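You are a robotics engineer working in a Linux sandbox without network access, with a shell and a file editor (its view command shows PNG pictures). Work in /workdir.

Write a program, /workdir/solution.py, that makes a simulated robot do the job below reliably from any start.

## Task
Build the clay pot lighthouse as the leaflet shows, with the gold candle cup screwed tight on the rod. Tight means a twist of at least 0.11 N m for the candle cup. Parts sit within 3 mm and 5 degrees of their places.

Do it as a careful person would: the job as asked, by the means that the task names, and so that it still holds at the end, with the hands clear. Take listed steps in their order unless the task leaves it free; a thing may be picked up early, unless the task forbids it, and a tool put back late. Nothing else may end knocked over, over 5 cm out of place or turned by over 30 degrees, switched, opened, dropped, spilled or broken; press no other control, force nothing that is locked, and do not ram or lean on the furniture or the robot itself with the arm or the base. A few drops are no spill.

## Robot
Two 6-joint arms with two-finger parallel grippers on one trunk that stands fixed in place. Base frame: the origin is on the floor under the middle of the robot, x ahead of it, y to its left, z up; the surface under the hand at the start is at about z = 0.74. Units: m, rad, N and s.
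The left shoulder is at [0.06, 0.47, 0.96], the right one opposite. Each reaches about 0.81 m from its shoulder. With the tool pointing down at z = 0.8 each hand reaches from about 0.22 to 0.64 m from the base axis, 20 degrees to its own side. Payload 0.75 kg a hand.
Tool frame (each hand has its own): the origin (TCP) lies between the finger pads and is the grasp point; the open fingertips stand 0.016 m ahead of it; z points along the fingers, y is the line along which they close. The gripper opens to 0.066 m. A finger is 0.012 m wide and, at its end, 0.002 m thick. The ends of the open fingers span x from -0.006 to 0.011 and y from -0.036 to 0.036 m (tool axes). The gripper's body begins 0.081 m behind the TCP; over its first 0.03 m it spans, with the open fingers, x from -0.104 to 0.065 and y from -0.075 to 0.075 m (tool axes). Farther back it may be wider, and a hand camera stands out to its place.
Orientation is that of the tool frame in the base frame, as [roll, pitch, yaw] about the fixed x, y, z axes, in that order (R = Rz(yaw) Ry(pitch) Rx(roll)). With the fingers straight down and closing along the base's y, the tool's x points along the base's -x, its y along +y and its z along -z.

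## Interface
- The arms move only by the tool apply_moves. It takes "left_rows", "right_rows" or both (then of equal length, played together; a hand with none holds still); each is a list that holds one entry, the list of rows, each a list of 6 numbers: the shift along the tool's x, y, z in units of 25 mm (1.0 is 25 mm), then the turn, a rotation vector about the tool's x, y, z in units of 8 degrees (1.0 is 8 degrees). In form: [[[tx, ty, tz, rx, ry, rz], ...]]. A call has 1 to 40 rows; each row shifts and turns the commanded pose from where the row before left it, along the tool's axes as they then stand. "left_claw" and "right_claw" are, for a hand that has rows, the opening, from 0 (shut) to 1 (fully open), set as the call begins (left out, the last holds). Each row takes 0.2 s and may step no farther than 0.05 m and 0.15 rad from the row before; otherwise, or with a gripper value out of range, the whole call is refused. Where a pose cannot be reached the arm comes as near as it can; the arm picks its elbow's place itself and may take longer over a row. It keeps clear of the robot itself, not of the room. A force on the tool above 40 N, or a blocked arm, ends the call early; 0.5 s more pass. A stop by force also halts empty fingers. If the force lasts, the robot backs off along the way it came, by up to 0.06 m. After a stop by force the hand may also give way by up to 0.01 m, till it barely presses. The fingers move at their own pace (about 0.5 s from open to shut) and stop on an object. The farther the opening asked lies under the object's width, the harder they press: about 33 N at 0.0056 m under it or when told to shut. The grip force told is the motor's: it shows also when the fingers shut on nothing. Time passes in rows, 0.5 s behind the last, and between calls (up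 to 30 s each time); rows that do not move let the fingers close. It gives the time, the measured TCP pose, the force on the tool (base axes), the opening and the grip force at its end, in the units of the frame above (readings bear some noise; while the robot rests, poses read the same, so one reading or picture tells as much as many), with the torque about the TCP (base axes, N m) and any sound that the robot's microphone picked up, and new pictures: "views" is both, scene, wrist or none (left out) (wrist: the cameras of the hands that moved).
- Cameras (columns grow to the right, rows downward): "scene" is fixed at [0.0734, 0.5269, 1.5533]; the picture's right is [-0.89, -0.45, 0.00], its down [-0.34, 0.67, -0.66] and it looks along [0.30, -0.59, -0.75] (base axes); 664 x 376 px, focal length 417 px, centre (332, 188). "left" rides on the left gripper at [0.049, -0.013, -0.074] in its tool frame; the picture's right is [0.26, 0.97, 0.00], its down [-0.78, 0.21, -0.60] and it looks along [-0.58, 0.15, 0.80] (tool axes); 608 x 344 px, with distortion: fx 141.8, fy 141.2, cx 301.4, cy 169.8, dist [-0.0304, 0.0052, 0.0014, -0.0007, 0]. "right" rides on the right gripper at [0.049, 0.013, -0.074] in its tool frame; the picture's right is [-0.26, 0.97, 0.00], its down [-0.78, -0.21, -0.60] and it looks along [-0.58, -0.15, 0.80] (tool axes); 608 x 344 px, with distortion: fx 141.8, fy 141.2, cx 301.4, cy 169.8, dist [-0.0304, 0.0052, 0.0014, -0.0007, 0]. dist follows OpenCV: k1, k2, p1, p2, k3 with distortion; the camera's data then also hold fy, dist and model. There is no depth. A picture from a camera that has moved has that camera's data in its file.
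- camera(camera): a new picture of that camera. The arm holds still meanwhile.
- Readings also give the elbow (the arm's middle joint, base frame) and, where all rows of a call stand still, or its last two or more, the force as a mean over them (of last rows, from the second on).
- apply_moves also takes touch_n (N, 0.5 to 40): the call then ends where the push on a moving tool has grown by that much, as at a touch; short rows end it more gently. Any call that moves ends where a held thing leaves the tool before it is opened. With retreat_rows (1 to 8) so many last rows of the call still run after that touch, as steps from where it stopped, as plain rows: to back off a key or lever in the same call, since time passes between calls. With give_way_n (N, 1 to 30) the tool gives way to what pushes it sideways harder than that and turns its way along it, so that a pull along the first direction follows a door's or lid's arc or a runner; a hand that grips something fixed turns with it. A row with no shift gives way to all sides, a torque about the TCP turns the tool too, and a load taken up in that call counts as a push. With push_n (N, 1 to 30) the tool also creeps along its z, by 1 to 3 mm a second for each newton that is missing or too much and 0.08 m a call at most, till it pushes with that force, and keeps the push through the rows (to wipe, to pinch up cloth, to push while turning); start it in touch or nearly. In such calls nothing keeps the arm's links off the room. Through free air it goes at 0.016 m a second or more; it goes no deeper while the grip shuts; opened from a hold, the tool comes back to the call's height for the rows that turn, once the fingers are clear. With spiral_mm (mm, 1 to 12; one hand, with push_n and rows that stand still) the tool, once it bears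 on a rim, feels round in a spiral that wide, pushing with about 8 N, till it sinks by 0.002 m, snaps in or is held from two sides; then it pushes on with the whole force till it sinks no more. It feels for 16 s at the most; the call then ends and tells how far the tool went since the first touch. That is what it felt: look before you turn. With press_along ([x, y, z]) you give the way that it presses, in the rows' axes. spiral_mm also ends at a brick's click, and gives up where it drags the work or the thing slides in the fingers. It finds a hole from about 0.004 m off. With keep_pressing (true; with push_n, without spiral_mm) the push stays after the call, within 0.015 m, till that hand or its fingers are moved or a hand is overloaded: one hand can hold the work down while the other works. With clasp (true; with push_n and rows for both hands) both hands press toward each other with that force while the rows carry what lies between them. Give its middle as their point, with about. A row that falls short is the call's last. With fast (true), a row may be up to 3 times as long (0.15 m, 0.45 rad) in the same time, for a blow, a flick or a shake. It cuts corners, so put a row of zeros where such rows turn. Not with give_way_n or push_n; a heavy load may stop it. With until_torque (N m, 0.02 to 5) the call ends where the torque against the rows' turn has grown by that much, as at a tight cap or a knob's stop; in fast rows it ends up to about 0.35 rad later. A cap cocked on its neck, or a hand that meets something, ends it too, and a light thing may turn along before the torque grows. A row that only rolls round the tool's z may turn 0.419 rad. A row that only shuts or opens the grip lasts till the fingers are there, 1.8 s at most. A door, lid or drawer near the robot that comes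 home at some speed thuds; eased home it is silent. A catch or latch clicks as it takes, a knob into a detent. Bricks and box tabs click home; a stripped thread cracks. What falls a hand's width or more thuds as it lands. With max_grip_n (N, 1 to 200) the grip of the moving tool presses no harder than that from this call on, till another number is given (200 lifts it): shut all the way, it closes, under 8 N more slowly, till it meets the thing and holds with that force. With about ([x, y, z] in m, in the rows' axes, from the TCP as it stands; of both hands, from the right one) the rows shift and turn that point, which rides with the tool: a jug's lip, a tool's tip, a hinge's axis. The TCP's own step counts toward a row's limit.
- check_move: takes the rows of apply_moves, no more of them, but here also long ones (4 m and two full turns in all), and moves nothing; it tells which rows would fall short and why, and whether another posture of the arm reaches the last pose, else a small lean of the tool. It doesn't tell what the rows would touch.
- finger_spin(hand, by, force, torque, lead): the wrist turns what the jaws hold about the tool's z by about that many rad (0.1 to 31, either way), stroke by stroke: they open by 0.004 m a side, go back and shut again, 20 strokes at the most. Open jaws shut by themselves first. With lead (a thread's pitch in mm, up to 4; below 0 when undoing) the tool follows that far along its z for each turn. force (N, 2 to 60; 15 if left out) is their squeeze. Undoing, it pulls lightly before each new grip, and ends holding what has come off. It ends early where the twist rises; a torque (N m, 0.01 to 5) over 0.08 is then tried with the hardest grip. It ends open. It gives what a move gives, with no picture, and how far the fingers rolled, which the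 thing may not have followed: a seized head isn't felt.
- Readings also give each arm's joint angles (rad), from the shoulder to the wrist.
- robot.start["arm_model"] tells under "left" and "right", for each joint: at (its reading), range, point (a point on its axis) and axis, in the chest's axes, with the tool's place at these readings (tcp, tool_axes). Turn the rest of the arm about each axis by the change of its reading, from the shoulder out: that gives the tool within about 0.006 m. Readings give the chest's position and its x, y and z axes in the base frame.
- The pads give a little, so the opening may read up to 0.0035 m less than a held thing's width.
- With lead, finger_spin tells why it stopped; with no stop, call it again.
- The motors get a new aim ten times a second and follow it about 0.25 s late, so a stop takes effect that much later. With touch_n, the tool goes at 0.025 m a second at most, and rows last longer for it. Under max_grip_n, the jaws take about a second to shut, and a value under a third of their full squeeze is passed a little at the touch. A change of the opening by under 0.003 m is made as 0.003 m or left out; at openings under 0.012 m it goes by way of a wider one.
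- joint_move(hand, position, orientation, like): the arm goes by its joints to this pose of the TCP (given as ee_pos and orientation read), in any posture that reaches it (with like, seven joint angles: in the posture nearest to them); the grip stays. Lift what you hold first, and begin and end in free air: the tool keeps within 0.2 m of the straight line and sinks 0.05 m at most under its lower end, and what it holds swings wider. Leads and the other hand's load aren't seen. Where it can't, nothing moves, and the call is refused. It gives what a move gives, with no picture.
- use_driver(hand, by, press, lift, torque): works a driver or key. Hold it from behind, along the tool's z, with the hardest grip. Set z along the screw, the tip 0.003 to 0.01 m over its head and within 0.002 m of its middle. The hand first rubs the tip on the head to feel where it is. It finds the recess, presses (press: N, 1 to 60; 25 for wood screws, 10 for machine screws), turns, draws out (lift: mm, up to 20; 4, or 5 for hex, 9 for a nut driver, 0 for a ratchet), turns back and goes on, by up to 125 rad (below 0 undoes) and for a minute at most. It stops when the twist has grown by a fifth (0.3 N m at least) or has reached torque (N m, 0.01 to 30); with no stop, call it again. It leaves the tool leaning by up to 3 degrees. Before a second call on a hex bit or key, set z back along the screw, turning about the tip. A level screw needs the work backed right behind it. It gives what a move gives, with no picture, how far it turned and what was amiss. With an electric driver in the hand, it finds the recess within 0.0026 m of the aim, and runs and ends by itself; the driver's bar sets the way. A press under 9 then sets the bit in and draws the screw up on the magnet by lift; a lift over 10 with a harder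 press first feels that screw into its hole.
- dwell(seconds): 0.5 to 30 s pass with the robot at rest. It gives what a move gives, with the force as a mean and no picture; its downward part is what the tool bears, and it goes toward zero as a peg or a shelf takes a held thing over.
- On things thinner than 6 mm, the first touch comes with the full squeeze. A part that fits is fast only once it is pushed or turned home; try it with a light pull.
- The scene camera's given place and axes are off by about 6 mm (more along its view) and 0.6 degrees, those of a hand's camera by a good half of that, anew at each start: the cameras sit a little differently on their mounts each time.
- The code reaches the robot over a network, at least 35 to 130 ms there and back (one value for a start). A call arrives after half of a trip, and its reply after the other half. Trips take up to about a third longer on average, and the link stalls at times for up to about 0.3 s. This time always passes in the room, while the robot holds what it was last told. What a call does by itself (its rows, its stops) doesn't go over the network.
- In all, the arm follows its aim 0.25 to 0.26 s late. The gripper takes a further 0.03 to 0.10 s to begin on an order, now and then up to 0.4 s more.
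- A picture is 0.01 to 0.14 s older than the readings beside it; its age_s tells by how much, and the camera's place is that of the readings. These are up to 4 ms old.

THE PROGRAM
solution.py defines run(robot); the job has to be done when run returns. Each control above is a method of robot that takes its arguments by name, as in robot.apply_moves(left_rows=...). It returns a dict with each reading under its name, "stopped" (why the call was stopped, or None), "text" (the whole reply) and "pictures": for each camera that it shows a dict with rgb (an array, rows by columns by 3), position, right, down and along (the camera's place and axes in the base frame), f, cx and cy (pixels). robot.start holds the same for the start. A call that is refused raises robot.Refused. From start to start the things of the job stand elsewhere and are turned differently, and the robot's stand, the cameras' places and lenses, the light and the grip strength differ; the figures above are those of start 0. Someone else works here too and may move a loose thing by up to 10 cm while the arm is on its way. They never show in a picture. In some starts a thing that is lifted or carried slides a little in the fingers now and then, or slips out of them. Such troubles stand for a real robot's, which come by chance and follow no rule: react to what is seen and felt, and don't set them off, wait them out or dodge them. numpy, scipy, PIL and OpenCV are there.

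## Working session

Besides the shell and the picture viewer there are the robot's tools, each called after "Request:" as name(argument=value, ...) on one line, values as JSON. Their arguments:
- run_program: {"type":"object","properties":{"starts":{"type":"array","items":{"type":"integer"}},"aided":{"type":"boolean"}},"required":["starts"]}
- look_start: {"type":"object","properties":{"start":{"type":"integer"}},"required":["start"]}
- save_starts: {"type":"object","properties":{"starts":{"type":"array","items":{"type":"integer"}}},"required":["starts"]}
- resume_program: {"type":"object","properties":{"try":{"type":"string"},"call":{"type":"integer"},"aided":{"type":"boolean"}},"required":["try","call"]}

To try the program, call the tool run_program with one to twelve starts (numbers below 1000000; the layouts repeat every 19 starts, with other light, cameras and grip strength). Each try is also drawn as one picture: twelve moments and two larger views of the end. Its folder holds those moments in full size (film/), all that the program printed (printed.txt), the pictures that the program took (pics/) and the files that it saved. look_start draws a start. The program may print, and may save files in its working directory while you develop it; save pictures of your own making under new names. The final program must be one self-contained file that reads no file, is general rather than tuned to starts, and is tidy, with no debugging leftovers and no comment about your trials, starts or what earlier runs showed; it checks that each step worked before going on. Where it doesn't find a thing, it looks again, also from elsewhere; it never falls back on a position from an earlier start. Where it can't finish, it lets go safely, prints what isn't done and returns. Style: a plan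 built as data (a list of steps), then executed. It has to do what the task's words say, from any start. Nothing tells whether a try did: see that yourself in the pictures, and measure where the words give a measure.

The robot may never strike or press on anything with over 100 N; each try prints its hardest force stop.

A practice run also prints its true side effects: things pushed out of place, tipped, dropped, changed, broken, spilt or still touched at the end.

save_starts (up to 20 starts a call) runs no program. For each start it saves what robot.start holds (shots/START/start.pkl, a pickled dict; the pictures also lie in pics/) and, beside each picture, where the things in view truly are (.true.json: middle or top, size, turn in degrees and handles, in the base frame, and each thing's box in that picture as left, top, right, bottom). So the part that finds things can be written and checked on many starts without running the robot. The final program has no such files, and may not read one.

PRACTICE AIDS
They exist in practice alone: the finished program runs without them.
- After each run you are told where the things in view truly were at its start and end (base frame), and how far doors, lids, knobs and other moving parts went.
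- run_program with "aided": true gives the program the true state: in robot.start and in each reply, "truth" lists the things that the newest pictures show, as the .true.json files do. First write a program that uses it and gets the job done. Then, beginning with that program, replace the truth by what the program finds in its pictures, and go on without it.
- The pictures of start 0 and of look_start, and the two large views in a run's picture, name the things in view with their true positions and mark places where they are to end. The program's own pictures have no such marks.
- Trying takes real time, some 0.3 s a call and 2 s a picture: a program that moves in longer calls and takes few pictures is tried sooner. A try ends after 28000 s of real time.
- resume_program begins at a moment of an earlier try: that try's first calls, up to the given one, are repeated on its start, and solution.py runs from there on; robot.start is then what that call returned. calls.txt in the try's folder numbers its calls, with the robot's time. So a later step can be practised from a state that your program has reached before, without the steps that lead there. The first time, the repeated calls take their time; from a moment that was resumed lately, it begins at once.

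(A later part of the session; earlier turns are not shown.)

```bash
cd /workdir; cat src/d_view.py src/e_map.py
```

```text
# ---------------------------------------------------------------- pictures

USUAL_SWELL = np.array([-0.28, 0, 0])


def camera_pose(picture):
    u, _, v = np.linalg.svd(np.array([picture["right"], picture["down"], picture["along"]], float).T)
    return Pose(np.array(picture["position"], float), u @ v)


class View:
    """A picture with its lens, its camera's pose and a mask of what the hands cover."""

    def __init__(self, picture, pose=None):
        self.pose = camera_pose(picture) if pose is None else pose
        self.raw = np.asarray(picture["rgb"], np.float32)
        self.image = cv2.GaussianBlur(255 * (self.raw / 255) ** 1.7, (0, 0), 0.6)
        self.focal = np.array([picture["f"], picture.get("fy", picture["f"])], float)
        self.centre = np.array([picture["cx"], picture["cy"]], float)
        self.dist = np.array(picture.get("dist", np.zeros(5)), float)
        self.mask = np.zeros(self.raw.shape[:2], np.uint8)
        colour = cv2.GaussianBlur(self.raw, (0, 0), 0.7) + 10
        self.level = colour[..., 1] - 10
        self.redness, self.blueness = np.log(colour[..., 0] / colour[..., 1]), np.log(colour[..., 2] / colour[..., 1])

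    def painted(self, paint):
        """Masks of the pixels of one colour, from a lenient reading of it to a strict one."""
        red, blue, level = self.redness, self.blueness, self.level
        grey = (red > -0.17) & (red < 0.25) & (blue < 0.14)
        return {"red": lambda: [(red > t) & (blue > -0.45) for t in (0.3, 0.55)],
                "blue": lambda: [blue > t for t in (0.06, 0.18)],
                "yellow": lambda: [(blue < -t) & (red < 0.5) for t in (0.24, 0.34, 0.48, 0.75)],
                "white": lambda: [grey & (level > 130) & (blue > -t) for t in (0.24, 0.17, 0.12, 0.08, 0.04)],
                "dark": lambda: [grey & (blue > -0.25) & (level < t) for t in (190, 150, 115)],
                "green": lambda: [(red < -0.17) & (blue < 0.02)]}[paint]()

    def silhouette(self, points):
        """The mask of the convex body with these corners."""
        mask = np.zeros_like(self.mask)
        if self.depth(points).min() > 0.01:
            cv2.fillConvexPoly(mask, cv2.convexHull(np.round(self.project(points) * 8).astype(np.int32)), 1, shift=3)
        return mask

    def depth(self, points):
        return (points - self.pose.p) @ self.pose.axis

    def project(self, points):
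        local = (points - self.pose.p) @ self.pose.R
        xy = local[..., :2] / np.maximum(local[..., 2:], 1e-4)
        xy /= np.maximum(np.linalg.norm(xy, axis=-1, keepdims=True) / 4, 1)
        x, y = xy[..., 0], xy[..., 1]
        k1, k2, p1, p2, k3 = self.dist
        rr = x * x + y * y
        gain = 1 + rr * (k1 + rr * (k2 + rr * k3))
        return np.stack([x * gain + 2 * p1 * x * y + p2 * (rr + 2 * x * x),
                         y * gain + 2 * p2 * x * y + p1 * (rr + 2 * y * y)], -1) * self.focal + self.centre

    def rays(self, pixels):
        lens = np.array([[self.focal[0], 0, self.centre[0]], [0, self.focal[1], self.centre[1]], [0, 0, 1]])
        xy = cv2.undistortPoints(np.asarray(pixels, float).reshape(-1, 1, 2), lens, self.dist)[:, 0]
        return unit(np.c_[xy, np.ones(len(xy))]) @ self.pose.R.T

    def pixel_size(self, point):
        """Metres that a pixel spans at a point."""
        return max(self.depth(point), 0.5 * length(point - self.pose.p)) / self.focal[0]

    def cover(self, corners, margin=2):
        """Masks the convex body with these corners."""
        pairs = np.array(list(itertools.combinations(corners, 2)))
        points = (pairs[:, :1] + np.linspace(0, 1, 9)[:, None] * (pairs[:, 1:] - pairs[:, :1])).reshape(-1, 3)
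        points = points[self.depth(points) > 4 * MM]
        if len(points) > 2:
            hull = cv2.convexHull(np.round(self.project(points)).astype(np.int32))
            cv2.fillConvexPoly(self.mask, hull, 1)
            cv2.polylines(self.mask, [hull], True, 1, 2 * margin + 1)

    def clear(self, pixels):
        rows, cols = self.mask.shape
        x, y = pixels[..., 0], pixels[..., 1]
        inside = (x > 2) & (x < cols - 3) & (y > 2) & (y < rows - 3)
        return inside & (self.mask[np.clip(y + 0.5, 0, rows - 1).astype(int),
                                   np.clip(x + 0.5, 0, cols - 1).astype(int)] == 0)

    def sample(self, pixels, image=None):
        grid = pixels.reshape(len(pixels), -1, 2).astype(np.float32)
        values = cv2.remap(self.image if image is None else image, grid, None, cv2.INTER_LINEAR,
                           borderMode=cv2.BORDER_REPLICATE)
        return values.reshape(*pixels.shape[:-1], -1)

    def edge_frames(self, points, tangents):
        """Pixels and normals of edge points, and how far a shift of each moves it along its normal."""
        steps = np.concatenate([tangents[None], np.tile(np.eye(3)[:, None], (1, len(points), 1))]) * 1e-5
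        pixels = self.project(points)
        moved = (self.project(points + steps) - pixels) / 1e-5
        normals = unit(moved[0])[:, ::-1] * [-1, 1]
        return pixels, normals, (moved[1:] * normals).sum(2).T

    def edges_near(self, pixels, normals, reach):
        """Offsets and contrasts of the edges that cross each normal within reach pixels."""
        s = np.arange(-reach - 1, reach + 1.01, 0.5)
        along = normals[:, ::-1] * [1, -1]
        grid = (pixels[:, None, None] + s[:, None, None] * normals[:, None, None]
                + np.array([-1.3, 0, 1.3])[:, None] * along[:, None, None])
        colour = self.sample(grid).mean(2)
        change = colour[:, 2:] - colour[:, :-2]
        g = np.linalg.norm(change - 0.5 * change.mean(2, keepdims=True), axis=2)
        before, mid, after = g[:, :-2], g[:, 1:-1], g[:, 2:]
        offsets = s[2:-2] + 0.25 * (before - after) / np.minimum(before - 2 * mid + after, -1e-6)
        peak = (mid >= before) & (mid > after)
        return np.where(peak, offsets, 0), np.where(peak, mid, 0)


def align(rows, offsets, contrast, weight, info, pull, widths):
    """Fits linear rows to the edges found, under a Gaussian prior, narrowing the tolerance.
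    Gives the step, and each row's matched offset and share."""
    x = np.zeros(rows.shape[1])
    strength = contrast ** 2 / (contrast ** 2 + 6.0 ** 2) * np.sqrt(contrast / (contrast.max(1, keepdims=True) + 1e-6))
    for width in widths:
        odds = strength * np.exp(-0.5 * ((offsets - (rows @ x)[:, None]) / width) ** 2)
        total = odds.sum(1) + 1e-9
        target = (odds * offsets).sum(1) / total
        share = total / (total + 0.12)
        w = weight * share / max(width, 0.5) ** 2
        x = np.linalg.solve(rows.T @ (rows * w[:, None]) + info, rows.T @ (w * target) + pull)
    return x, target, share


@dataclass
class Sighting:
    """What one picture tells about the pose of one thing; support is the share of its rim that
    met an edge, detail how closely all its lines did."""
    pose: Pose
    info: np.ndarray
    pull: np.ndarray
    support: float
    detail: float


def visible_outline(view, shape, pose, blockers, spacing=2.0):
    middle = pose([0, 0, shape.height / 2])
    points, tangents, side = shape.outline(pose, view.pose.p, spacing * view.pixel_size(middle))
    keep = view.clear(view.project(points)) & (view.depth(points) > 0.02)
    for other, other_pose in blockers:
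        if keep.any():
            keep[keep] = ~other.hides(other_pose, points[keep], view.pose.p)
    return points[keep], tangents[keep], side[keep]


def fit_outline(view, shape, start, prior, cov, blockers, reaches=(5, 3, 2, 2)):
    """Lays a shape's outline on the picture's edges. The last three unknowns take up
    the blur's swelling and a common shift of the edges."""
    pose, extra = start, USUAL_SWELL
    info = np.zeros((9, 9))
    info[:6, :6], info[6:, 6:] = np.linalg.inv(cov), np.diag([0.15 ** -2, 0.1 ** -2, 0.1 ** -2])
    for reach in reaches:
        points, tangents, side = visible_outline(view, shape, pose, blockers)
        if np.count_nonzero(side) < 10:
            return None
        pixels, normals, gain = view.edge_frames(points, tangents)
        offsets, contrast = view.edges_near(pixels, normals, reach)
        rows = np.c_[gain, np.cross(points - pose.p, gain), side, normals]
        offsets = offsets - (rows[:, 6:] @ extra)[:, None]
        weight = np.where(side == 0, 0.4, 1.0)
        widths = np.geomspace(reach / 2, max(reach / 5, 0.5), 4)
        x, target, share = align(rows, offsets, contrast, weight, info,
                                 info @ np.r_[pose.to(prior), USUAL_SWELL - extra], widths)
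        pose, extra = pose.nudged(x), extra + x[6:]
    error = target - rows @ x
    w = weight * share / 0.5 ** 2
    H, g = rows.T @ (rows * w[:, None]), rows.T @ (w * error)
    H[6:, 6:] += info[6:, 6:]
    g[6:] += info[6:, 6:] @ (USUAL_SWELL - extra)
    drop = H[:6, 6:] @ np.linalg.inv(H[6:, 6:])
    met = (share > 0.6) & (abs(error) < 0.8)
    return Sighting(pose, H[:6, :6] - drop @ H[6:, :6], g[:6] - drop @ g[6:], met[side != 0].mean(),
                    np.mean(share * np.exp(-2 * error ** 2)))


def best_shift(view, shape, pose, cov, blockers):
    """Slides the outline over the picture, as far as the pose is in doubt, to where it meets most edges."""
    points, tangents, side = visible_outline(view, shape, pose, blockers, 3.0)
    if np.count_nonzero(side) < 8:
        return pose
    middle = points.mean(0)
    axes = np.array(across(unit(middle - view.pose.p)))
    lateral = axes @ carry_over(middle - pose.p)[:3]
    spread = lateral @ cov @ lateral.T
    size = view.pixel_size(middle)
    span = min(3 * np.sqrt(np.linalg.eigvalsh(spread)[1]), 24 * size)
    if span < 2.5 * size:
        return pose
    ticks = np.linspace(-span, span, 2 * int(span / size / 1.5) + 3)
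    grid = np.stack(np.meshgrid(ticks, ticks), -1).reshape(-1, 2)
    _, normals, _ = view.edge_frames(points, tangents)
    pixels = view.project(points + (grid @ axes)[:, None])
    along = normals[:, ::-1] * [1, -1]
    cross, parallel = (np.linalg.norm(view.sample(pixels + 1.5 * d) - view.sample(pixels - 1.5 * d), axis=2)
                       for d in (normals, along))
    score = np.where(view.clear(pixels), (cross - parallel) / (cross + parallel + 20), 0.15)
    score = np.average(score, axis=1, weights=np.where(side == 0, 0.4, 1.0))
    doubt = ((grid @ np.linalg.inv(spread)) * grid).sum(1)
    return pose.shifted(grid[np.argmax(score - 0.008 * doubt)] @ axes)


def calibrate_mount(arm, pictures):
    """Finds the camera's true place on the hand from the edges of the open fingers."""
    share = [(i, (k + 0.5) / n) for i, n in enumerate((24, 4, 16)) for k in range(n)]
    one = np.array([FINGER_EDGES[i, 0] + t * (FINGER_EDGES[i, 1] - FINGER_EDGES[i, 0]) for i, t in share])
    ways = unit(np.array([FINGER_EDGES[i, 1] - FINGER_EDGES[i, 0] for i, _ in share]))
    mirror = np.array([1, -1, 1])
    one = one + [0, arm.width / 2, 0]
    points, tangents = np.vstack([one, one * mirror]), np.vstack([ways, ways * mirror])
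    core = np.array([3 * MM, arm.width / 2 + 4 * MM, -10 * MM])
    cores = np.repeat([core, core * mirror], len(one), 0)
    weight = np.tile([3.0 if i == 1 else 1.0 for i, _ in share], 2)
    given = arm.mount
    views = [View(picture, given) for picture in pictures]
    for view in views:
        view.image = cv2.GaussianBlur(view.raw, (0, 0), 0.6)
    pixels, normals, _ = views[0].edge_frames(points, tangents)
    normals = normals * np.sign(((pixels - views[0].project(cores)) * normals).sum(1))[:, None]
    shifts = np.stack(np.meshgrid(*[np.arange(-12, 12.1, 1.2) * MM] * 3), -1).reshape(-1, 3)
    pixels = views[0].project(points - shifts[:, None])
    score = 0
    for view in views:
        light = np.log(cv2.GaussianBlur(view.image.max(2), (0, 0), 1.0) + 20)
        step = view.sample(pixels + 1.5 * normals, light) - view.sample(pixels - 1.5 * normals, light)
        score = score + np.minimum(step[..., 0], 0.6) @ weight
    mount = given.shifted(shifts[np.argmax(score)])
    info = np.diag(np.repeat([0.004, 0.004], 3) ** -2.0)
    for reach in (4, 3, 2, 2):
        found = []
        for view in views:
            view.pose = mount
            pixels, normals, gain = view.edge_frames(points, tangents)
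            found.append((-np.c_[gain, np.cross(points - mount.p, gain)], *view.edges_near(pixels, normals, reach)))
        rows, offsets, contrast = (np.vstack(column) for column in zip(*found))
        x, _, _ = align(rows, offsets, contrast, 2.0, info, info @ mount.to(given), np.geomspace(reach / 2, 0.5, 4))
        mount = mount.nudged(x)
    arm.mount = mount


# ---------------------------------------------------------------- what is where

TABLE_TOP, BOARD_TOP = 0.740, 0.749
BOARD_HALF = np.array([0.28, 0.26])
LEAFLET_FOOT, LEAFLET_HALF, LEAFLET_TOP = 0.078, 0.21, np.array([0.271, 0, 0.265])
VIEW_SIGMA = np.array([0.4 * MM] * 3 + [0.1 * DEG] * 3)
# How far the flaws of an arm drift while its joints turn by one radian.
DRIFT_SIGMA = np.r_[0, 0, 0, np.full(3, 0.002), np.full(3, 0.7 * MM), np.zeros(10)]


def spread(shift, turn):
    return np.diag(np.r_[np.broadcast_to(shift, 3), np.broadcast_to(turn, 3)] ** 2.0)


@dataclass(eq=False)
class Thing:
    name: str
    slot: slice
    pose: Pose = None
    holder: Arm = None
    built: bool = False
    upset: bool = False
    missed: int = 0

    @property
    def shape(self):
        return SHAPES[self.name]

    def where(self):
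        return self.holder.true_pose() @ self.pose if self.holder else self.pose

    def point(self, height):
        return self.where()([0, 0, height])

    def middle(self):
        return self.point(self.shape.height / 2)


class World:
    """A Kalman filter over the flaws of both arms and the poses of all parts.
    A held part's pose is kept in the frame of the hand that holds it."""

    def __init__(self, arms):
        self.arms = arms
        self.board = None
        n = len(FLAW_SIGMA)
        self.slots = {arm.name: slice(i * n, (i + 1) * n) for i, arm in enumerate(arms)}
        self.postures = {arm.name: arm.q for arm in arms}
        self.things = {name: Thing(name, slice(2 * n + 6 * i, 2 * n + 6 * i + 6)) for i, name in enumerate(SHAPES)}
        self.base = self.things["base"]
        self.size = 2 * n + 6 * len(SHAPES) + 6
        self.eye = slice(self.size - 6, self.size)
        self.cov = np.diag(np.r_[FLAW_SIGMA, FLAW_SIGMA, np.ones(self.size - 2 * n)] ** 2)
        for arm in arms:
            rows = np.zeros((3, self.size))
            typical = Pose(arm.shoulder + [0.33, 0.3 * arm.sign, -0.12], tool_axes(0, 0))
            rows[:, self.slots[arm.name]] = arm.flaw_jacobian(arm.inverse(typical))[:3]
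            self.measure(rows, np.zeros(3), np.full(3, 7 * MM))

    def known(self):
        return [thing for thing in self.things.values() if thing.pose is not None]

    def tower(self):
        return [self.base] + [thing for thing in self.known() if thing.built]

    def held(self, arm):
        return [thing for thing in self.known() if thing.holder is arm]

    def other(self, arm):
        return self.arms[arm is self.arms[0]]

    def reset(self, slot, cov):
        self.cov[slot, :] = self.cov[:, slot] = 0
        self.cov[slot, slot] = cov

    def put(self, thing, pose, cov, holder=None):
        thing.pose = holder.true_pose().inverse() @ pose if holder else pose
        thing.holder, thing.built, thing.missed = holder, False, 0
        self.reset(thing.slot, cov)

    def loosen(self, things, shift, turn=0.0):
        """Allows for the things having moved together, turning about the first."""
        rows = np.zeros((self.size, 6))
        for thing in things:
            rows[thing.slot] = carry_over(thing.pose.p - things[0].pose.p)
        self.cov += rows @ spread(shift, turn) @ rows.T

    def update(self, rows, info, pull, view=None):
        cross = self.cov @ rows.T
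        blend = np.linalg.inv(np.eye(len(info)) + info @ rows @ cross)
        x = cross @ blend @ pull
        self.cov -= cross @ blend @ info @ cross.T
        self.cov = (self.cov + self.cov.T) / 2
        before = view.arm.true_pose() @ view.arm.mount if view else None
        for arm in self.arms:
            arm.flaws = arm.flaws + x[self.slots[arm.name]]
        for thing in self.known():
            thing.pose = thing.pose.nudged(x[thing.slot])
        if view:
            view.pose = view.pose.nudged(x[self.eye]).nudged(before.to(view.arm.true_pose() @ view.arm.mount))

    def measure(self, rows, error, sigma):
        self.update(rows, np.diag(sigma ** -2.0), error / sigma ** 2)

    def rest(self, thing, height):
        """Tells the filter that a thing stands level at that height."""
        rows = np.zeros((3, self.size))
        rows[:, thing.slot] = np.eye(6)[2:5]
        error = np.r_[height - thing.pose.p[2], rotvec(swing(thing.pose.axis, UP))[:2]]
        self.measure(rows, error, np.array([0.3 * MM, 0.1 * DEG, 0.1 * DEG]))

    def tie(self, thing, height, play):
        """Tells the filter that a thing sits on the base's axis at that height, within its play."""
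        rows = np.zeros((5, self.size))
        rows[:, thing.slot] = np.eye(6)[:5]
        rows[:, self.base.slot] = -carry_over(height * UP)[:5]
        error = np.r_[self.base.point(height) - thing.pose.p, rotvec(swing(thing.pose.axis, self.base.pose.axis))[:2]]
        self.measure(rows, error, np.array([play, play, 0.6 * MM, 0.5 * DEG, 0.5 * DEG]))

    def ground(self, p):
        """The height of the surface under a point, how far it lies outside the board, and which way is out."""
        local = self.board.inverse()(p)[:2]
        i = np.argmax(abs(local) - BOARD_HALF)
        beyond = abs(local[i]) - BOARD_HALF[i]
        return BOARD_TOP if beyond < 0 else TABLE_TOP, beyond, self.board.R[:, i] * np.sign(local[i])

    def on_edge(self, shape, p):
        return -0.015 < self.ground(p)[1] < shape.radius + 0.02

    def lay(self, thing, pose, doubt):
        """Enters a thing as lying on the board or the table, about there."""
        self.put(thing, pose, spread(doubt, 8 * DEG))
        height, edge = self.ground(thing.middle())[0], self.on_edge(thing.shape, thing.middle())
        if not edge and angle(pose.axis, UP) < 20 * DEG:
            self.rest(thing, height)
        else:
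            rows = np.zeros((1, self.size))
            rows[0, thing.slot][2] = 1
            error = (TABLE_TOP + 2 * MM if edge else height) - pose(thing.shape.body)[:, 2].min()
            self.measure(rows, np.array([error]), np.array([4 * MM]))

    def open_view(self, picture, arm):
        view = View(picture, arm.true_pose() @ arm.mount)
        view.arm = arm
        view.flaw_rows = {hand.name: hand.flaw_jacobian() for hand in self.arms}
        self.reset(self.eye, np.diag(VIEW_SIGMA ** 2))
        for hand in self.arms:
            slot, turned = self.slots[hand.name], length((hand.q - self.postures[hand.name])[:5])
            self.cov[slot, slot] += np.diag(DRIFT_SIGMA ** 2 * turned)
            self.postures[hand.name] = hand.q
            tool = hand.true_pose()
            for hull in hand.finger_hulls():
                view.cover(tool(hull), 2 if hand is arm else 3)
            if hand is not arm:
                for hull in hand.body_hulls():
                    view.cover(hull)
        return view

    def relative_rows(self, view, thing):
        """How the state moves a thing against the view's camera."""
        rows = np.zeros((6, self.size))
        at = thing.where().p
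        rows[:, thing.slot] = np.kron(np.eye(2), thing.holder.true_pose().R) if thing.holder else np.eye(6)
        if thing.holder is view.arm:
            return rows
        rows[:, self.eye] = -carry_over(at - view.pose.p)
        for arm, sign in ((thing.holder, 1), (view.arm, -1)):
            if arm:
                rows[:, self.slots[arm.name]] = sign * carry_over(at - arm.true_pose().p) @ view.flaw_rows[arm.name]
        return rows

    def seen_pose(self, view, thing):
        if thing.holder is view.arm:
            return view.pose @ view.arm.mount.inverse() @ thing.pose
        return thing.where()

    def blockers(self, view, thing):
        way = unit(thing.middle() - view.pose.p)
        near = []
        for other in self.known():
            if other is not thing:
                room = sum(np.hypot(t.shape.radius, t.shape.height / 2) for t in (thing, other))
                if length(np.cross(other.middle() - view.pose.p, way)) < room:
                    near.append((other.shape, self.seen_pose(view, other)))
        return near

    def in_view(self, view, thing):
        """The share of a thing's rim that should show in a view."""
        way = thing.middle() - view.pose.p
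        if angle(way, view.pose.axis) > 62 * DEG or length(way) > 0.3 + 7 * thing.shape.radius:
            return 0
        pose = self.seen_pose(view, thing)
        whole = thing.shape.outline(pose, view.pose.p, 4 * view.pixel_size(thing.middle()))[2]
        shown = visible_outline(view, thing.shape, pose, self.blockers(view, thing), 4)[2]
        return np.count_nonzero(shown) / max(np.count_nonzero(whole), 1)

    def sight(self, view, thing, doubt=spread(0.4 * MM, 0.3 * DEG)):
        """Looks for a thing where it is expected. Gives the sighting, if enough of it shows."""
        pose = self.seen_pose(view, thing)
        rows = self.relative_rows(view, thing)
        cov = rows @ self.cov @ rows.T + doubt
        blockers = self.blockers(view, thing)
        start = best_shift(view, thing.shape, pose, cov, blockers)
        return fit_outline(view, thing.shape, start, pose, 2 * cov, blockers)

    def accept(self, view, thing, sighting):
        """Takes a sighting into the filter, unless it is poor or at odds with the rest."""
        if sighting is None or sighting.support < 0.6:
            return False
        rows = self.relative_rows(view, thing)
        expected = self.seen_pose(view, thing)
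        found = Pose(sighting.pose.p, swing(expected.axis, sighting.pose.axis) @ expected.R)
        pull = sighting.pull + sighting.info @ expected.to(found)
        cov = rows @ self.cov @ rows.T
        step = np.linalg.solve(np.linalg.inv(cov) + sighting.info, pull)
        sighting.surprise = float(step @ np.linalg.solve(cov, step))
        if sighting.surprise > 30:
            return False
        self.update(rows, sighting.info, pull, view)
        thing.missed = 0
        return True
```

```bash
cd /workdir; cat src/e_search.py src/f_move.py src/g_room.py
```

```text
# ---------------------------------------------------------------- finding things

WORK_AREA = np.array([[0.19, -0.62], [0.74, 0.62]])
KERNEL = np.ones((3, 3), np.uint8)
FAIR_MARK = 1.15


def on_level(origin, rays, height):
    return origin + rays * ((height - origin[2]) / np.minimum(rays[..., 2:], -1e-3))


def in_work_area(points):
    return np.all((points[..., :2] > WORK_AREA[0]) & (points[..., :2] < WORK_AREA[1]), -1)


def floor_votes(view):
    """Points at the board's height, each with a vote: for where it is green, against where it is light."""
    rows, cols = np.mgrid[2:view.mask.shape[0]:4, 2:view.mask.shape[1]:4].reshape(2, -1)
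    green = view.painted("green")[0][rows, cols]
    rays = view.rays(np.c_[cols, rows])
    keep = (view.mask[rows, cols] == 0) & (green | (view.level[rows, cols] > 150)) & (rays[:, 2] < -0.45)
    return np.c_[on_level(view.pose.p, rays[keep], BOARD_TOP), np.where(green[keep], 1.0, -1.0)]


def fit_board(votes, cell=4 * MM):
    """Lays the stretch of board before the leaflet where it holds most green and least else."""
    size = np.round(np.array([BOARD_HALF[0] + LEAFLET_FOOT, 2 * BOARD_HALF[1]]) / cell).astype(int)
    edges = [np.arange(0, 0.9, cell), np.arange(-0.8, 0.8, cell)]
    best, board = 0, None
    for yaw in np.arange(-15, 15.1, 1) * DEG:
        turned = votes[:, :3] @ rot_z(yaw)
        total = cv2.integral(np.histogram2d(turned[:, 0], turned[:, 1], edges, weights=votes[:, 3])[0])
        total = total[size[0]:] - total[:-size[0]]
        total = total[:, size[1]:] - total[:, :-size[1]]
        if total.max() > best:
            best, (i, j) = total.max(), np.unravel_index(total.argmax(), total.shape)
            board = Pose(rot_z(yaw) @ [edges[0][i] + BOARD_HALF[0], edges[1][j] + BOARD_HALF[1], BOARD_TOP], rot_z(yaw))
    if board is None:
        raise Halt("the green board is not in sight")
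    return board


def leaflet_mask(world, view):
    ends = np.linspace([LEAFLET_FOOT + 0.005, 0, 0], LEAFLET_TOP, 8)
    face = world.board(np.vstack([ends + [0, y, 0] for y in np.linspace(-LEAFLET_HALF, LEAFLET_HALF, 9)]))
    face = face[view.depth(face) > 0.03]
    return view.silhouette(face) if len(face) > 2 else 0


def patches(world, view, thing, hidden):
    """Convex masks of the patches of a thing's colour that have about its size, each with its middle."""
    found = []
    for mask in view.painted(thing.shape.paint):
        mask = cv2.morphologyEx((mask & (hidden == 0)).astype(np.uint8), cv2.MORPH_OPEN, KERNEL)
        for contour in cv2.findContours(mask, cv2.RETR_EXTERNAL, cv2.CHAIN_APPROX_SIMPLE)[0]:
            hull = cv2.convexHull(contour)
            if cv2.contourArea(hull) < 40 or cv2.contourArea(contour) < 0.3 * cv2.contourArea(hull):
                continue
            patch = cv2.fillConvexPoly(np.zeros_like(mask), hull, 1)
            ray = view.rays(centroid(patch))[0]
            point = on_level(view.pose.p, ray, BOARD_TOP + 0.015)
            if not in_work_area(point) or angle(ray, view.pose.axis) > 62 * DEG or ray[2] > -0.4:
                continue
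            if world.board.inverse()(point)[0] > LEAFLET_FOOT + 0.03 and world.ground(point)[1] < -0.05:
                continue
            usual = view.silhouette(upright(point - 0.015 * UP)(thing.shape.body)).sum()
            if 0.3 * usual < patch.sum() < 2.4 * usual and all(overlap(patch, other, hidden) < 0.9 for other, _ in found):
                found.append((patch, point))
    return found


def centroid(mask):
    moments = cv2.moments(mask, True)
    return np.array([moments["m10"], moments["m01"]]) / max(moments["m00"], 1)


def overlap(a, b, hidden):
    """Intersection over union of two masks, where the view is free."""
    free = hidden == 0
    return np.count_nonzero(a & b & free) / max(np.count_nonzero((a | b) & free), 1)


def resting_axes(world, thing, p):
    """The axes with which a thing can rest at a place, each with a mark for how unusual it is."""
    axes = [(UP, 0)]
    if world.on_edge(thing.shape, p):
        axes += [(np.cos(t) * UP + np.sin(t) * world.ground(p)[2], 0.02) for t in np.array([13, 24, 38, 52]) * DEG]
    if thing.upset:
        axes += [(-UP, 0.1)] * (thing.name not in ("tube", "base"))
        axes += [(np.cos(t) * UP + np.sin(t) * heading(a), 0.06)
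                 for t in thing.shape.side_tilts for a in np.arange(12) * np.pi / 6]
    return axes


def search(world, view, thing):
    """Looks for a loose thing anywhere in a view. Gives the poses found, each behind its mark, the best first."""
    shape = thing.shape
    others = [other for other in world.known() if other is not thing and not other.missed]
    hidden = view.mask | leaflet_mask(world, view)
    for other in others:
        if other.shape.paint == shape.paint:
            hidden = hidden | cv2.dilate(view.silhouette(world.seen_pose(view, other)(other.shape.body)), KERNEL)
    guesses = []
    for patch, point in patches(world, view, thing, hidden):
        floor, middle = world.ground(point)[0], centroid(patch)
        doubt = 0
        if shape.paint == "dark":
            knob = np.count_nonzero(view.painted("yellow")[1] & patch) > 0.015 * patch.sum()
            doubt = 0.25 * (knob != (thing.name == "roof"))
        for axis, odd in resting_axes(world, thing, point):
            pose = upright([0, 0, 0], axis)
            body = pose(shape.body)
            centre = body.mean(0)
            height = floor - body[:, 2].min() + centre[2]
            pose = pose.shifted(on_level(view.pose.p, view.rays(middle)[0], height) - centre)
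            shown = view.silhouette(pose(shape.body)) & (hidden == 0)
            if shown.any():
                ends = on_level(view.pose.p, view.rays([centroid(shown), middle]), height)
                pose = pose.shifted(ends[1] - ends[0])
                fit = overlap(view.silhouette(pose(shape.body)), patch, hidden)
                guesses.append((fit - odd / 2 - doubt, odd, doubt, pose, patch))
    found = []
    for _, odd, doubt, pose, patch in sorted(guesses, key=lambda guess: -guess[0])[:10]:
        blockers = [(other.shape, world.seen_pose(view, other)) for other in others
                    if length(other.middle() - pose.p) < 0.25]
        cov = spread([8 * MM, 8 * MM, 4 * MM], (6 if odd else 2) * DEG)
        sighting = fit_outline(view, shape, pose, pose, cov, blockers)
        if sighting and sighting.support > 0.6 and not any(clash(thing, sighting.pose, other) for other in others):
            outline = view.silhouette(sighting.pose(shape.body))
            shown = np.count_nonzero(outline & (hidden == 0)) / max(outline.sum(), 1)
            mark = overlap(outline, patch, hidden) + sighting.detail - odd - doubt - 2 * max(0, 0.8 - shown)
            found.append((mark, sighting.pose))
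    return sorted((entry for entry in found if entry[0] > FAIR_MARK), key=lambda entry: -entry[0])


def clash(thing, pose, other):
    """Whether a thing at that pose would take the place of another."""
    apart = pose(thing.shape.body).mean(0) - other.where()(other.shape.body).mean(0)
    return not other.holder and length(apart[:2]) < 0.6 * (thing.shape.radius + other.shape.radius)


def track(world, view, thing):
    """Follows a thing in a view, also where it has shifted or was moved. Tells whether it was seen."""
    share = world.in_view(view, thing)
    if share < 0.15:
        return False
    if world.accept(view, thing, world.sight(view, thing)):
        return True
    if share < (0.3 if thing.holder else 0.6):
        return False
    shift, turn = (4 * MM, 6 * DEG) if thing.holder else (np.array([6, 6, 0.5]) * MM, 0.2 * DEG)
    sighting = world.sight(view, thing, spread(shift, turn))
    if sighting and sighting.support > 0.75:
        world.loosen(world.tower() if thing in world.tower() and not thing.holder else [thing], shift, turn)
        if world.accept(view, thing, sighting):
            return True
    thing.missed += 1
    if thing.holder or thing.built or thing is world.base and len(world.tower()) > 1:
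        return False
    return refind(world, view, thing, FAIR_MARK + 0.2)


def refind(world, view, thing, least=FAIR_MARK):
    """Enters a loose thing anew where a view shows it best. Tells whether it does."""
    found = search(world, view, thing)
    if not found or found[0][0] < least:
        return False
    world.lay(thing, found[0][1], 0.01)
    return world.accept(view, thing, world.sight(view, thing))


def map_out(world, shots):
    """Enters the board and the missing things from shots, each an arm, its picture and the readings of both arms."""
    now = [(arm.q, arm.width) for arm in world.arms]

    def views():
        for eye, picture, readings in shots:
            for arm, reading in zip(world.arms, readings):
                arm.q, arm.width = reading
            yield world.open_view(picture, eye)
        for arm, reading in zip(world.arms, now):
            arm.q, arm.width = reading

    if world.board is None:
        world.board = fit_board(np.vstack([floor_votes(view) for view in views()]))
    wanted = [thing for thing in world.things.values() if thing.pose is None]
    found = [(mark, thing, pose) for view in views() for thing in wanted for mark, pose in search(world, view, thing)]
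    backed = [(mark + 0.1 * sum(min(m - FAIR_MARK, 0.4) for m, t, p in found if t is thing and length(p.p - pose.p) < 0.035),
               thing, pose) for mark, thing, pose in found]
    for _, thing, pose in sorted(backed, key=lambda entry: -entry[0]):
        if thing.pose is None and not any(clash(thing, pose, other) for other in world.known()):
            world.lay(thing, pose, 0.015)
    for view in views():
        for thing in sorted(world.known(), key=lambda thing: angle(thing.middle() - view.pose.p, view.pose.axis)):
            if world.in_view(view, thing) > 0.4:
                world.accept(view, thing, world.sight(view, thing))
    if len(wanted) == len(world.things):
        world.board = fit_board(np.vstack([floor_votes(view) for view in views()]))


# ---------------------------------------------------------------- moving

class Driver:
    """Sends the arms along paths, making up for the friction in their joints."""

    def __init__(self, robot):
        self.robot = robot
        self.arms = [Arm(name, robot.start) for name in ("left", "right")]

    def take(self, reply):
        for arm in self.arms:
            arm.take(reply)
        return reply

    def play(self, arm, commands, claw=None, **options):
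        """Plays joint commands as rows. Halts if they don't run to their end."""
        if claw is not None:
            options[arm.name + "_claw"] = float(np.clip(claw / FULL_OPENING, 0, 1))
        rows, at = [], arm.aim
        for pose in map(arm.forward, commands):
            step = at.inverse() @ pose
            n = int(max(length(step.p) / 0.048, length(rotvec(step.R)) / 0.145)) + 1
            for k in range(n):
                step = at.inverse() @ at.nudged(at.to(pose) / (n - k))
                shift, turn = np.round(step.p, 4), np.round(rotvec(step.R), 4)
                at = at @ Pose(shift, rot(turn))
                rows.append(([float(v) for v in (*(shift / 0.025), *(turn / (8 * DEG)))], at))
        for first in range(0, len(rows), 40):
            part = rows[first:first + 40]
            reply = self.take(self.robot.apply_moves(**{arm.name + "_rows": [[row for row, _ in part]]}, **options))
            trouble = reply["stopped"] or next((key for key in reply if "out of reach" in key), None)
            if trouble:
                raise Stop(trouble, arm)
            arm.aim = part[-1][1]

    def resume(self, arm, command=None):
        """Gives an arm whose call was stopped a known command again, by default one that leaves it relaxed."""
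        arm.aim = arm.forward(arm.q + arm.lag(arm.q, np.zeros(6)) if command is None else command)
        self.take(self.robot.joint_move(hand=arm.name, position=arm.aim.p.tolist(), like=arm.joints,
                                        orientation=Rotation.from_matrix(arm.aim.R).as_euler("xyz").tolist()))

    def follow(self, arm, path, **options):
        """Leads the joints through a list of readings, each command ahead by the joint's lag."""
        commands, before = [], arm.q
        lead = arm.command() - arm.q
        for q in path:
            going = abs(q - before) > 0.4e-3
            lead = np.where(going, arm.lag(q, np.sign(q - before)), lead)
            if not commands:
                commands.append(before + lead)
            before = np.where(going, q, before)
            commands.append(q + lead)
        self.play(arm, commands, **options)

    def glide(self, arm, goal, step=0.01, **options):
        """Takes the tool to a pose on the straight way."""
        start = arm.true_pose()
        twist = start.to(goal)
        n = int(max(length(twist[:3]) / step, length(twist[3:]) / (5 * step))) + 1
        path = [arm.solve(start.nudged(twist * (k + 1) / n)) for k in range(n)]
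        if any(q is None for q in path):
            raise Halt("a pose is out of reach")
        self.follow(arm, path, **options)

    def sweep(self, arm, corners, speed, **options):
        """Goes through a list of readings on straight ways in joint space, easing to a stop."""
        path = [corners[0]] + [q for a, b in zip(corners, corners[1:]) for q in joint_line(a, b, speed)]
        ease = [path[-2] + share * (path[-1] - path[-2]) for share in (0.6, 0.88, 1)]
        self.follow(arm, path[1:-1] + ease, **options)

    def trim(self, arm, point, goal, sideways, upways):
        """Brings a point that rides with the hand to a goal: its height by the shoulder, the rest by
        the wrist. As the joints stick and slip, each try is content with a little less."""
        local = arm.true_pose().inverse()(point)
        for tries in range(8):
            point = arm.true_pose()(local)
            error = goal - point
            joints = [3, 4, 1] if abs(error[2]) > upways else [3, 4]
            if len(joints) == 2 and length(error[:2]) < sideways + tries * 0.06 * MM:
                return
            step = np.zeros(6)
            step[joints] = np.linalg.solve(arm.point_jacobian(point)[:len(joints), joints], error[:len(joints)])
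            command = arm.q + step + arm.lag(arm.q, np.sign(step) * [0, 0.8, 0, 1, 1, 0])
            if step[1] * (arm.command() + step - command)[1] > 0:
                command[1] = arm.command()[1] + step[1]
            self.play(arm, [command])

    def dip(self, arm, point, height):
        """Lowers the hand by its shoulder alone till a point is under a height. Tells whether it got there."""
        rate = -arm.point_jacobian(point())[2, 1]
        command = arm.command()
        command[1] = max(command[1], arm.q[1] + arm.lag(arm.q, np.ones(6))[1])
        while point()[2] > height:
            ahead = (command[1] - arm.q[1] - arm.lag(arm.q, np.ones(6))[1]) * rate
            if ahead > 7 * MM:
                return False
            start, command = command, command + np.eye(6)[1] * np.clip(point()[2] - height + 1 * MM, 2 * MM, 4 * MM) / rate
            self.play(arm, np.linspace(start, command, 3))
        return True

    def relax(self, arm):
        """Sets the commands to the middle of the joints' friction, so that nothing creeps or presses."""
        self.play(arm, [arm.q + arm.lag(arm.q, np.zeros(6))])

    def roll(self, arm, to, step=0.14, **options):
        """Turns the wrist alone, to an angle that grows clockwise."""
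        start = arm.command()
        end = np.r_[start[:5], arm.sign * to]
        self.play(arm, np.linspace(start, end, int(abs(end[5] - start[5]) / step) + 2)[1:], **options)

    def claw(self, arm, width, **options):
        self.play(arm, [arm.command()] * 5, claw=width, **options)

    def pictures(self, arms):
        """New pictures of these hands' cameras, taken at rest."""
        still = {arm.name + "_rows": [[[0.0] * 6]] for arm in arms}
        return self.take(self.robot.apply_moves(views="wrist", **still))["pictures"]


# ---------------------------------------------------------------- keeping clear

# Balls (x, y, z, radius) that fill a finger, y counted from its pad, and the hand.
FINGER_BALLS = np.array([(-1, 1, 15, 1.5), (7.5, 1, 15, 1.5), (-4, 3, 2, 3), (8, 5, 2, 5), (-9, 6, -14, 5),
                         (10, 9, -14, 8), (-14, 11, -32, 9), (10, 14, -32, 14), (-13, 18, -56, 16),
                         (16, 18, -56, 18)]) * MM
HAND_BALLS = np.array([(x, y, -98, 19) for x in (-14, 14) for y in (-58, -29, 0, 29, 58)]
                      + [(49, 0, -76, 24), (45, 0, -104, 24), (-50, 0, -106, 26), (-80, 0, -106, 28),
                         (0, 0, -128, 38), (0, 0, -164, 36), (0, 0, -200, 42)]) * MM


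class Post:
    """An obstacle in the shape of a cylinder."""

    def __init__(self, pose, radius, height):
        self.pose, self.radius, self.height = pose, radius, height

    def distance(self, points):
        local = (points - self.pose.p) @ self.pose.R
        out = np.hypot(local[..., 0], local[..., 1]) - self.radius
        up = abs(local[..., 2] - self.height / 2) - self.height / 2
        return np.hypot(np.maximum(out, 0), np.maximum(up, 0)) + np.minimum(np.maximum(out, up), 0)


class Block:
    """An obstacle bounded by planes, each a point and an outward normal in the block's frame."""

    def __init__(self, pose, faces):
        points, normals = np.array(faces, float).transpose(1, 0, 2)
        self.normals = unit(normals) @ pose.R.T
        self.offsets = (pose(points) * self.normals).sum(1)

    def distance(self, points):
        return (points @ self.normals.T - self.offsets).max(-1)


def posts_of(thing):
    pose, shape = thing.where(), thing.shape
    return [Post(pose @ upright([0, 0, low]), radius, high - low) for radius, low, high in shape.posts]


class Room:
    """The obstacles that one arm has to keep clear of, with the other arm at the given readings."""

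    def __init__(self, world, arm, postures=None, skip=()):
        self.arm, other = arm, world.other(arm)
        board, origin = world.board or upright([0.45, 0, BOARD_TOP]), upright([0, 0, 0])
        (a, b), sides = BOARD_HALF, [((0, 0.21, 0), (0, 1, 0)), ((0, -0.21, 0), (0, -1, 0))]
        self.floor = [Block(origin, [((0, 0, TABLE_TOP), UP)]),
                      Block(board, [((0, 0, 0), UP), ((a, b, 0), (0, 1, 0)), ((-a, -b, 0), (-1, 0, 0)),
                                    ((-a, -b, 0), (0, -1, 0))])]
        self.solids = [Block(origin, [((0.2, 0, 0.835), UP), ((0.2, 0, 0.835), (1, 0, 0))]),
                       Block(board, [((0.075, 0, 0), (-0.265, 0, 0.193)), ((0, 0, 0.27), UP)] + sides)]
        for thing in world.known():
            if not thing.holder and thing not in skip:
                self.solids += posts_of(thing)
        self.load = [thing for thing in world.held(arm) if thing not in skip]
        self.rivals = [balls_of(other, q, FULL_OPENING, world.held(other))
                       for q in ([other.q] if postures is None else postures)]

    def gaps(self, q, width=FULL_OPENING):
        """The least distances of the arm, with its load, from anything that stands about and from the floor."""
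        centres, radii = balls_of(self.arm, q, width, self.load)
        about, floor = ([(solid.distance(centres) - radii).min() for solid in group] for group in (self.solids, self.floor))
        about += [(cdist(centres, others) - radii[:, None] - sizes).min() - 5 * MM for others, sizes in self.rivals]
        return min(about), min(floor)

    def gap(self, q):
        return min(self.gaps(q, self.arm.width if self.load else FULL_OPENING))

    def route(self, goal, margin=0.025):
        """Readings by which the arm gets to the goal through free air, or None."""
        arm = self.arm
        nodes = [arm.q, goal]
        for end in (arm.q, goal):
            pose = arm.true_pose(end)
            back = -heading(arm.bearing(pose.p))
            nodes += [arm.solve(pose.shifted(rise * UP + draw * back))
                      for rise, draw in ((0.04, 0), (0.09, 0.02), (0.15, 0.05), (0.02, 0.06), (0.08, 0.1))]
        for pan in np.linspace(arm.sign * arm.q[0], arm.sign * goal[0], 3):
            nodes += [arm.solve(Pose(arm.shoulder * [1, 1, 0] + far * heading(pan) + z * UP, tool_axes(pan, 15 * DEG)))
                      for far in (0.28, 0.38, 0.48) for z in (0.93, 1.02, 1.12)]
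        nodes = [q for q in nodes if q is not None]
        slack = [self.gap(q) for q in nodes[:2]]
        nodes = np.array(nodes[:2] + [q for q in nodes[2:] if self.gap(q) > min(margin, min(slack) + 5 * MM)])
        ends = [arm.true_pose(q).p for q in nodes[:2]]

        def free(a, b):
            for q in joint_line(nodes[a], nodes[b], 0.05):
                p = arm.true_pose(q).p
                if self.gap(q) < min(margin, *(g + 0.15 * length(p - e) - 2 * MM for g, e in zip(slack, ends))):
                    return False
            return True

        cost, checked = cdist(nodes * JOINT_PACE, nodes * JOINT_PACE) + 0.1, set()
        while True:
            total, before = dijkstra(cost, indices=1, return_predecessors=True)
            if not np.isfinite(total[0]):
                return None
            way = [0]
            while way[-1] != 1:
                way.append(before[way[-1]])
            for a, b in zip(way, way[1:]):
                if (a, b) not in checked and not free(a, b):
                    cost[a, b] = cost[b, a] = 0
                    break
                checked.add((a, b))
            else:
                return nodes[way]


def balls_of(arm, q, width, load):
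    """Centres and radii of balls that fill the arm and what it holds."""
    tool = arm.true_pose(q)
    elbow, wrist, _ = arm.chain(q)
    finger = FINGER_BALLS + [0, width / 2, 0, 0]
    balls = np.vstack([finger, finger * [1, -1, 1, 1], HAND_BALLS]
                      + [np.c_[thing.pose(thing.shape.hull), np.zeros(len(thing.shape.hull))] for thing in load])
    links = elbow + np.linspace(0, 0.85, 6)[:, None] * (wrist - elbow)
    return np.vstack([tool(balls[:, :3]), links]), np.r_[balls[:, 3], np.full(len(links), 0.045)]
```

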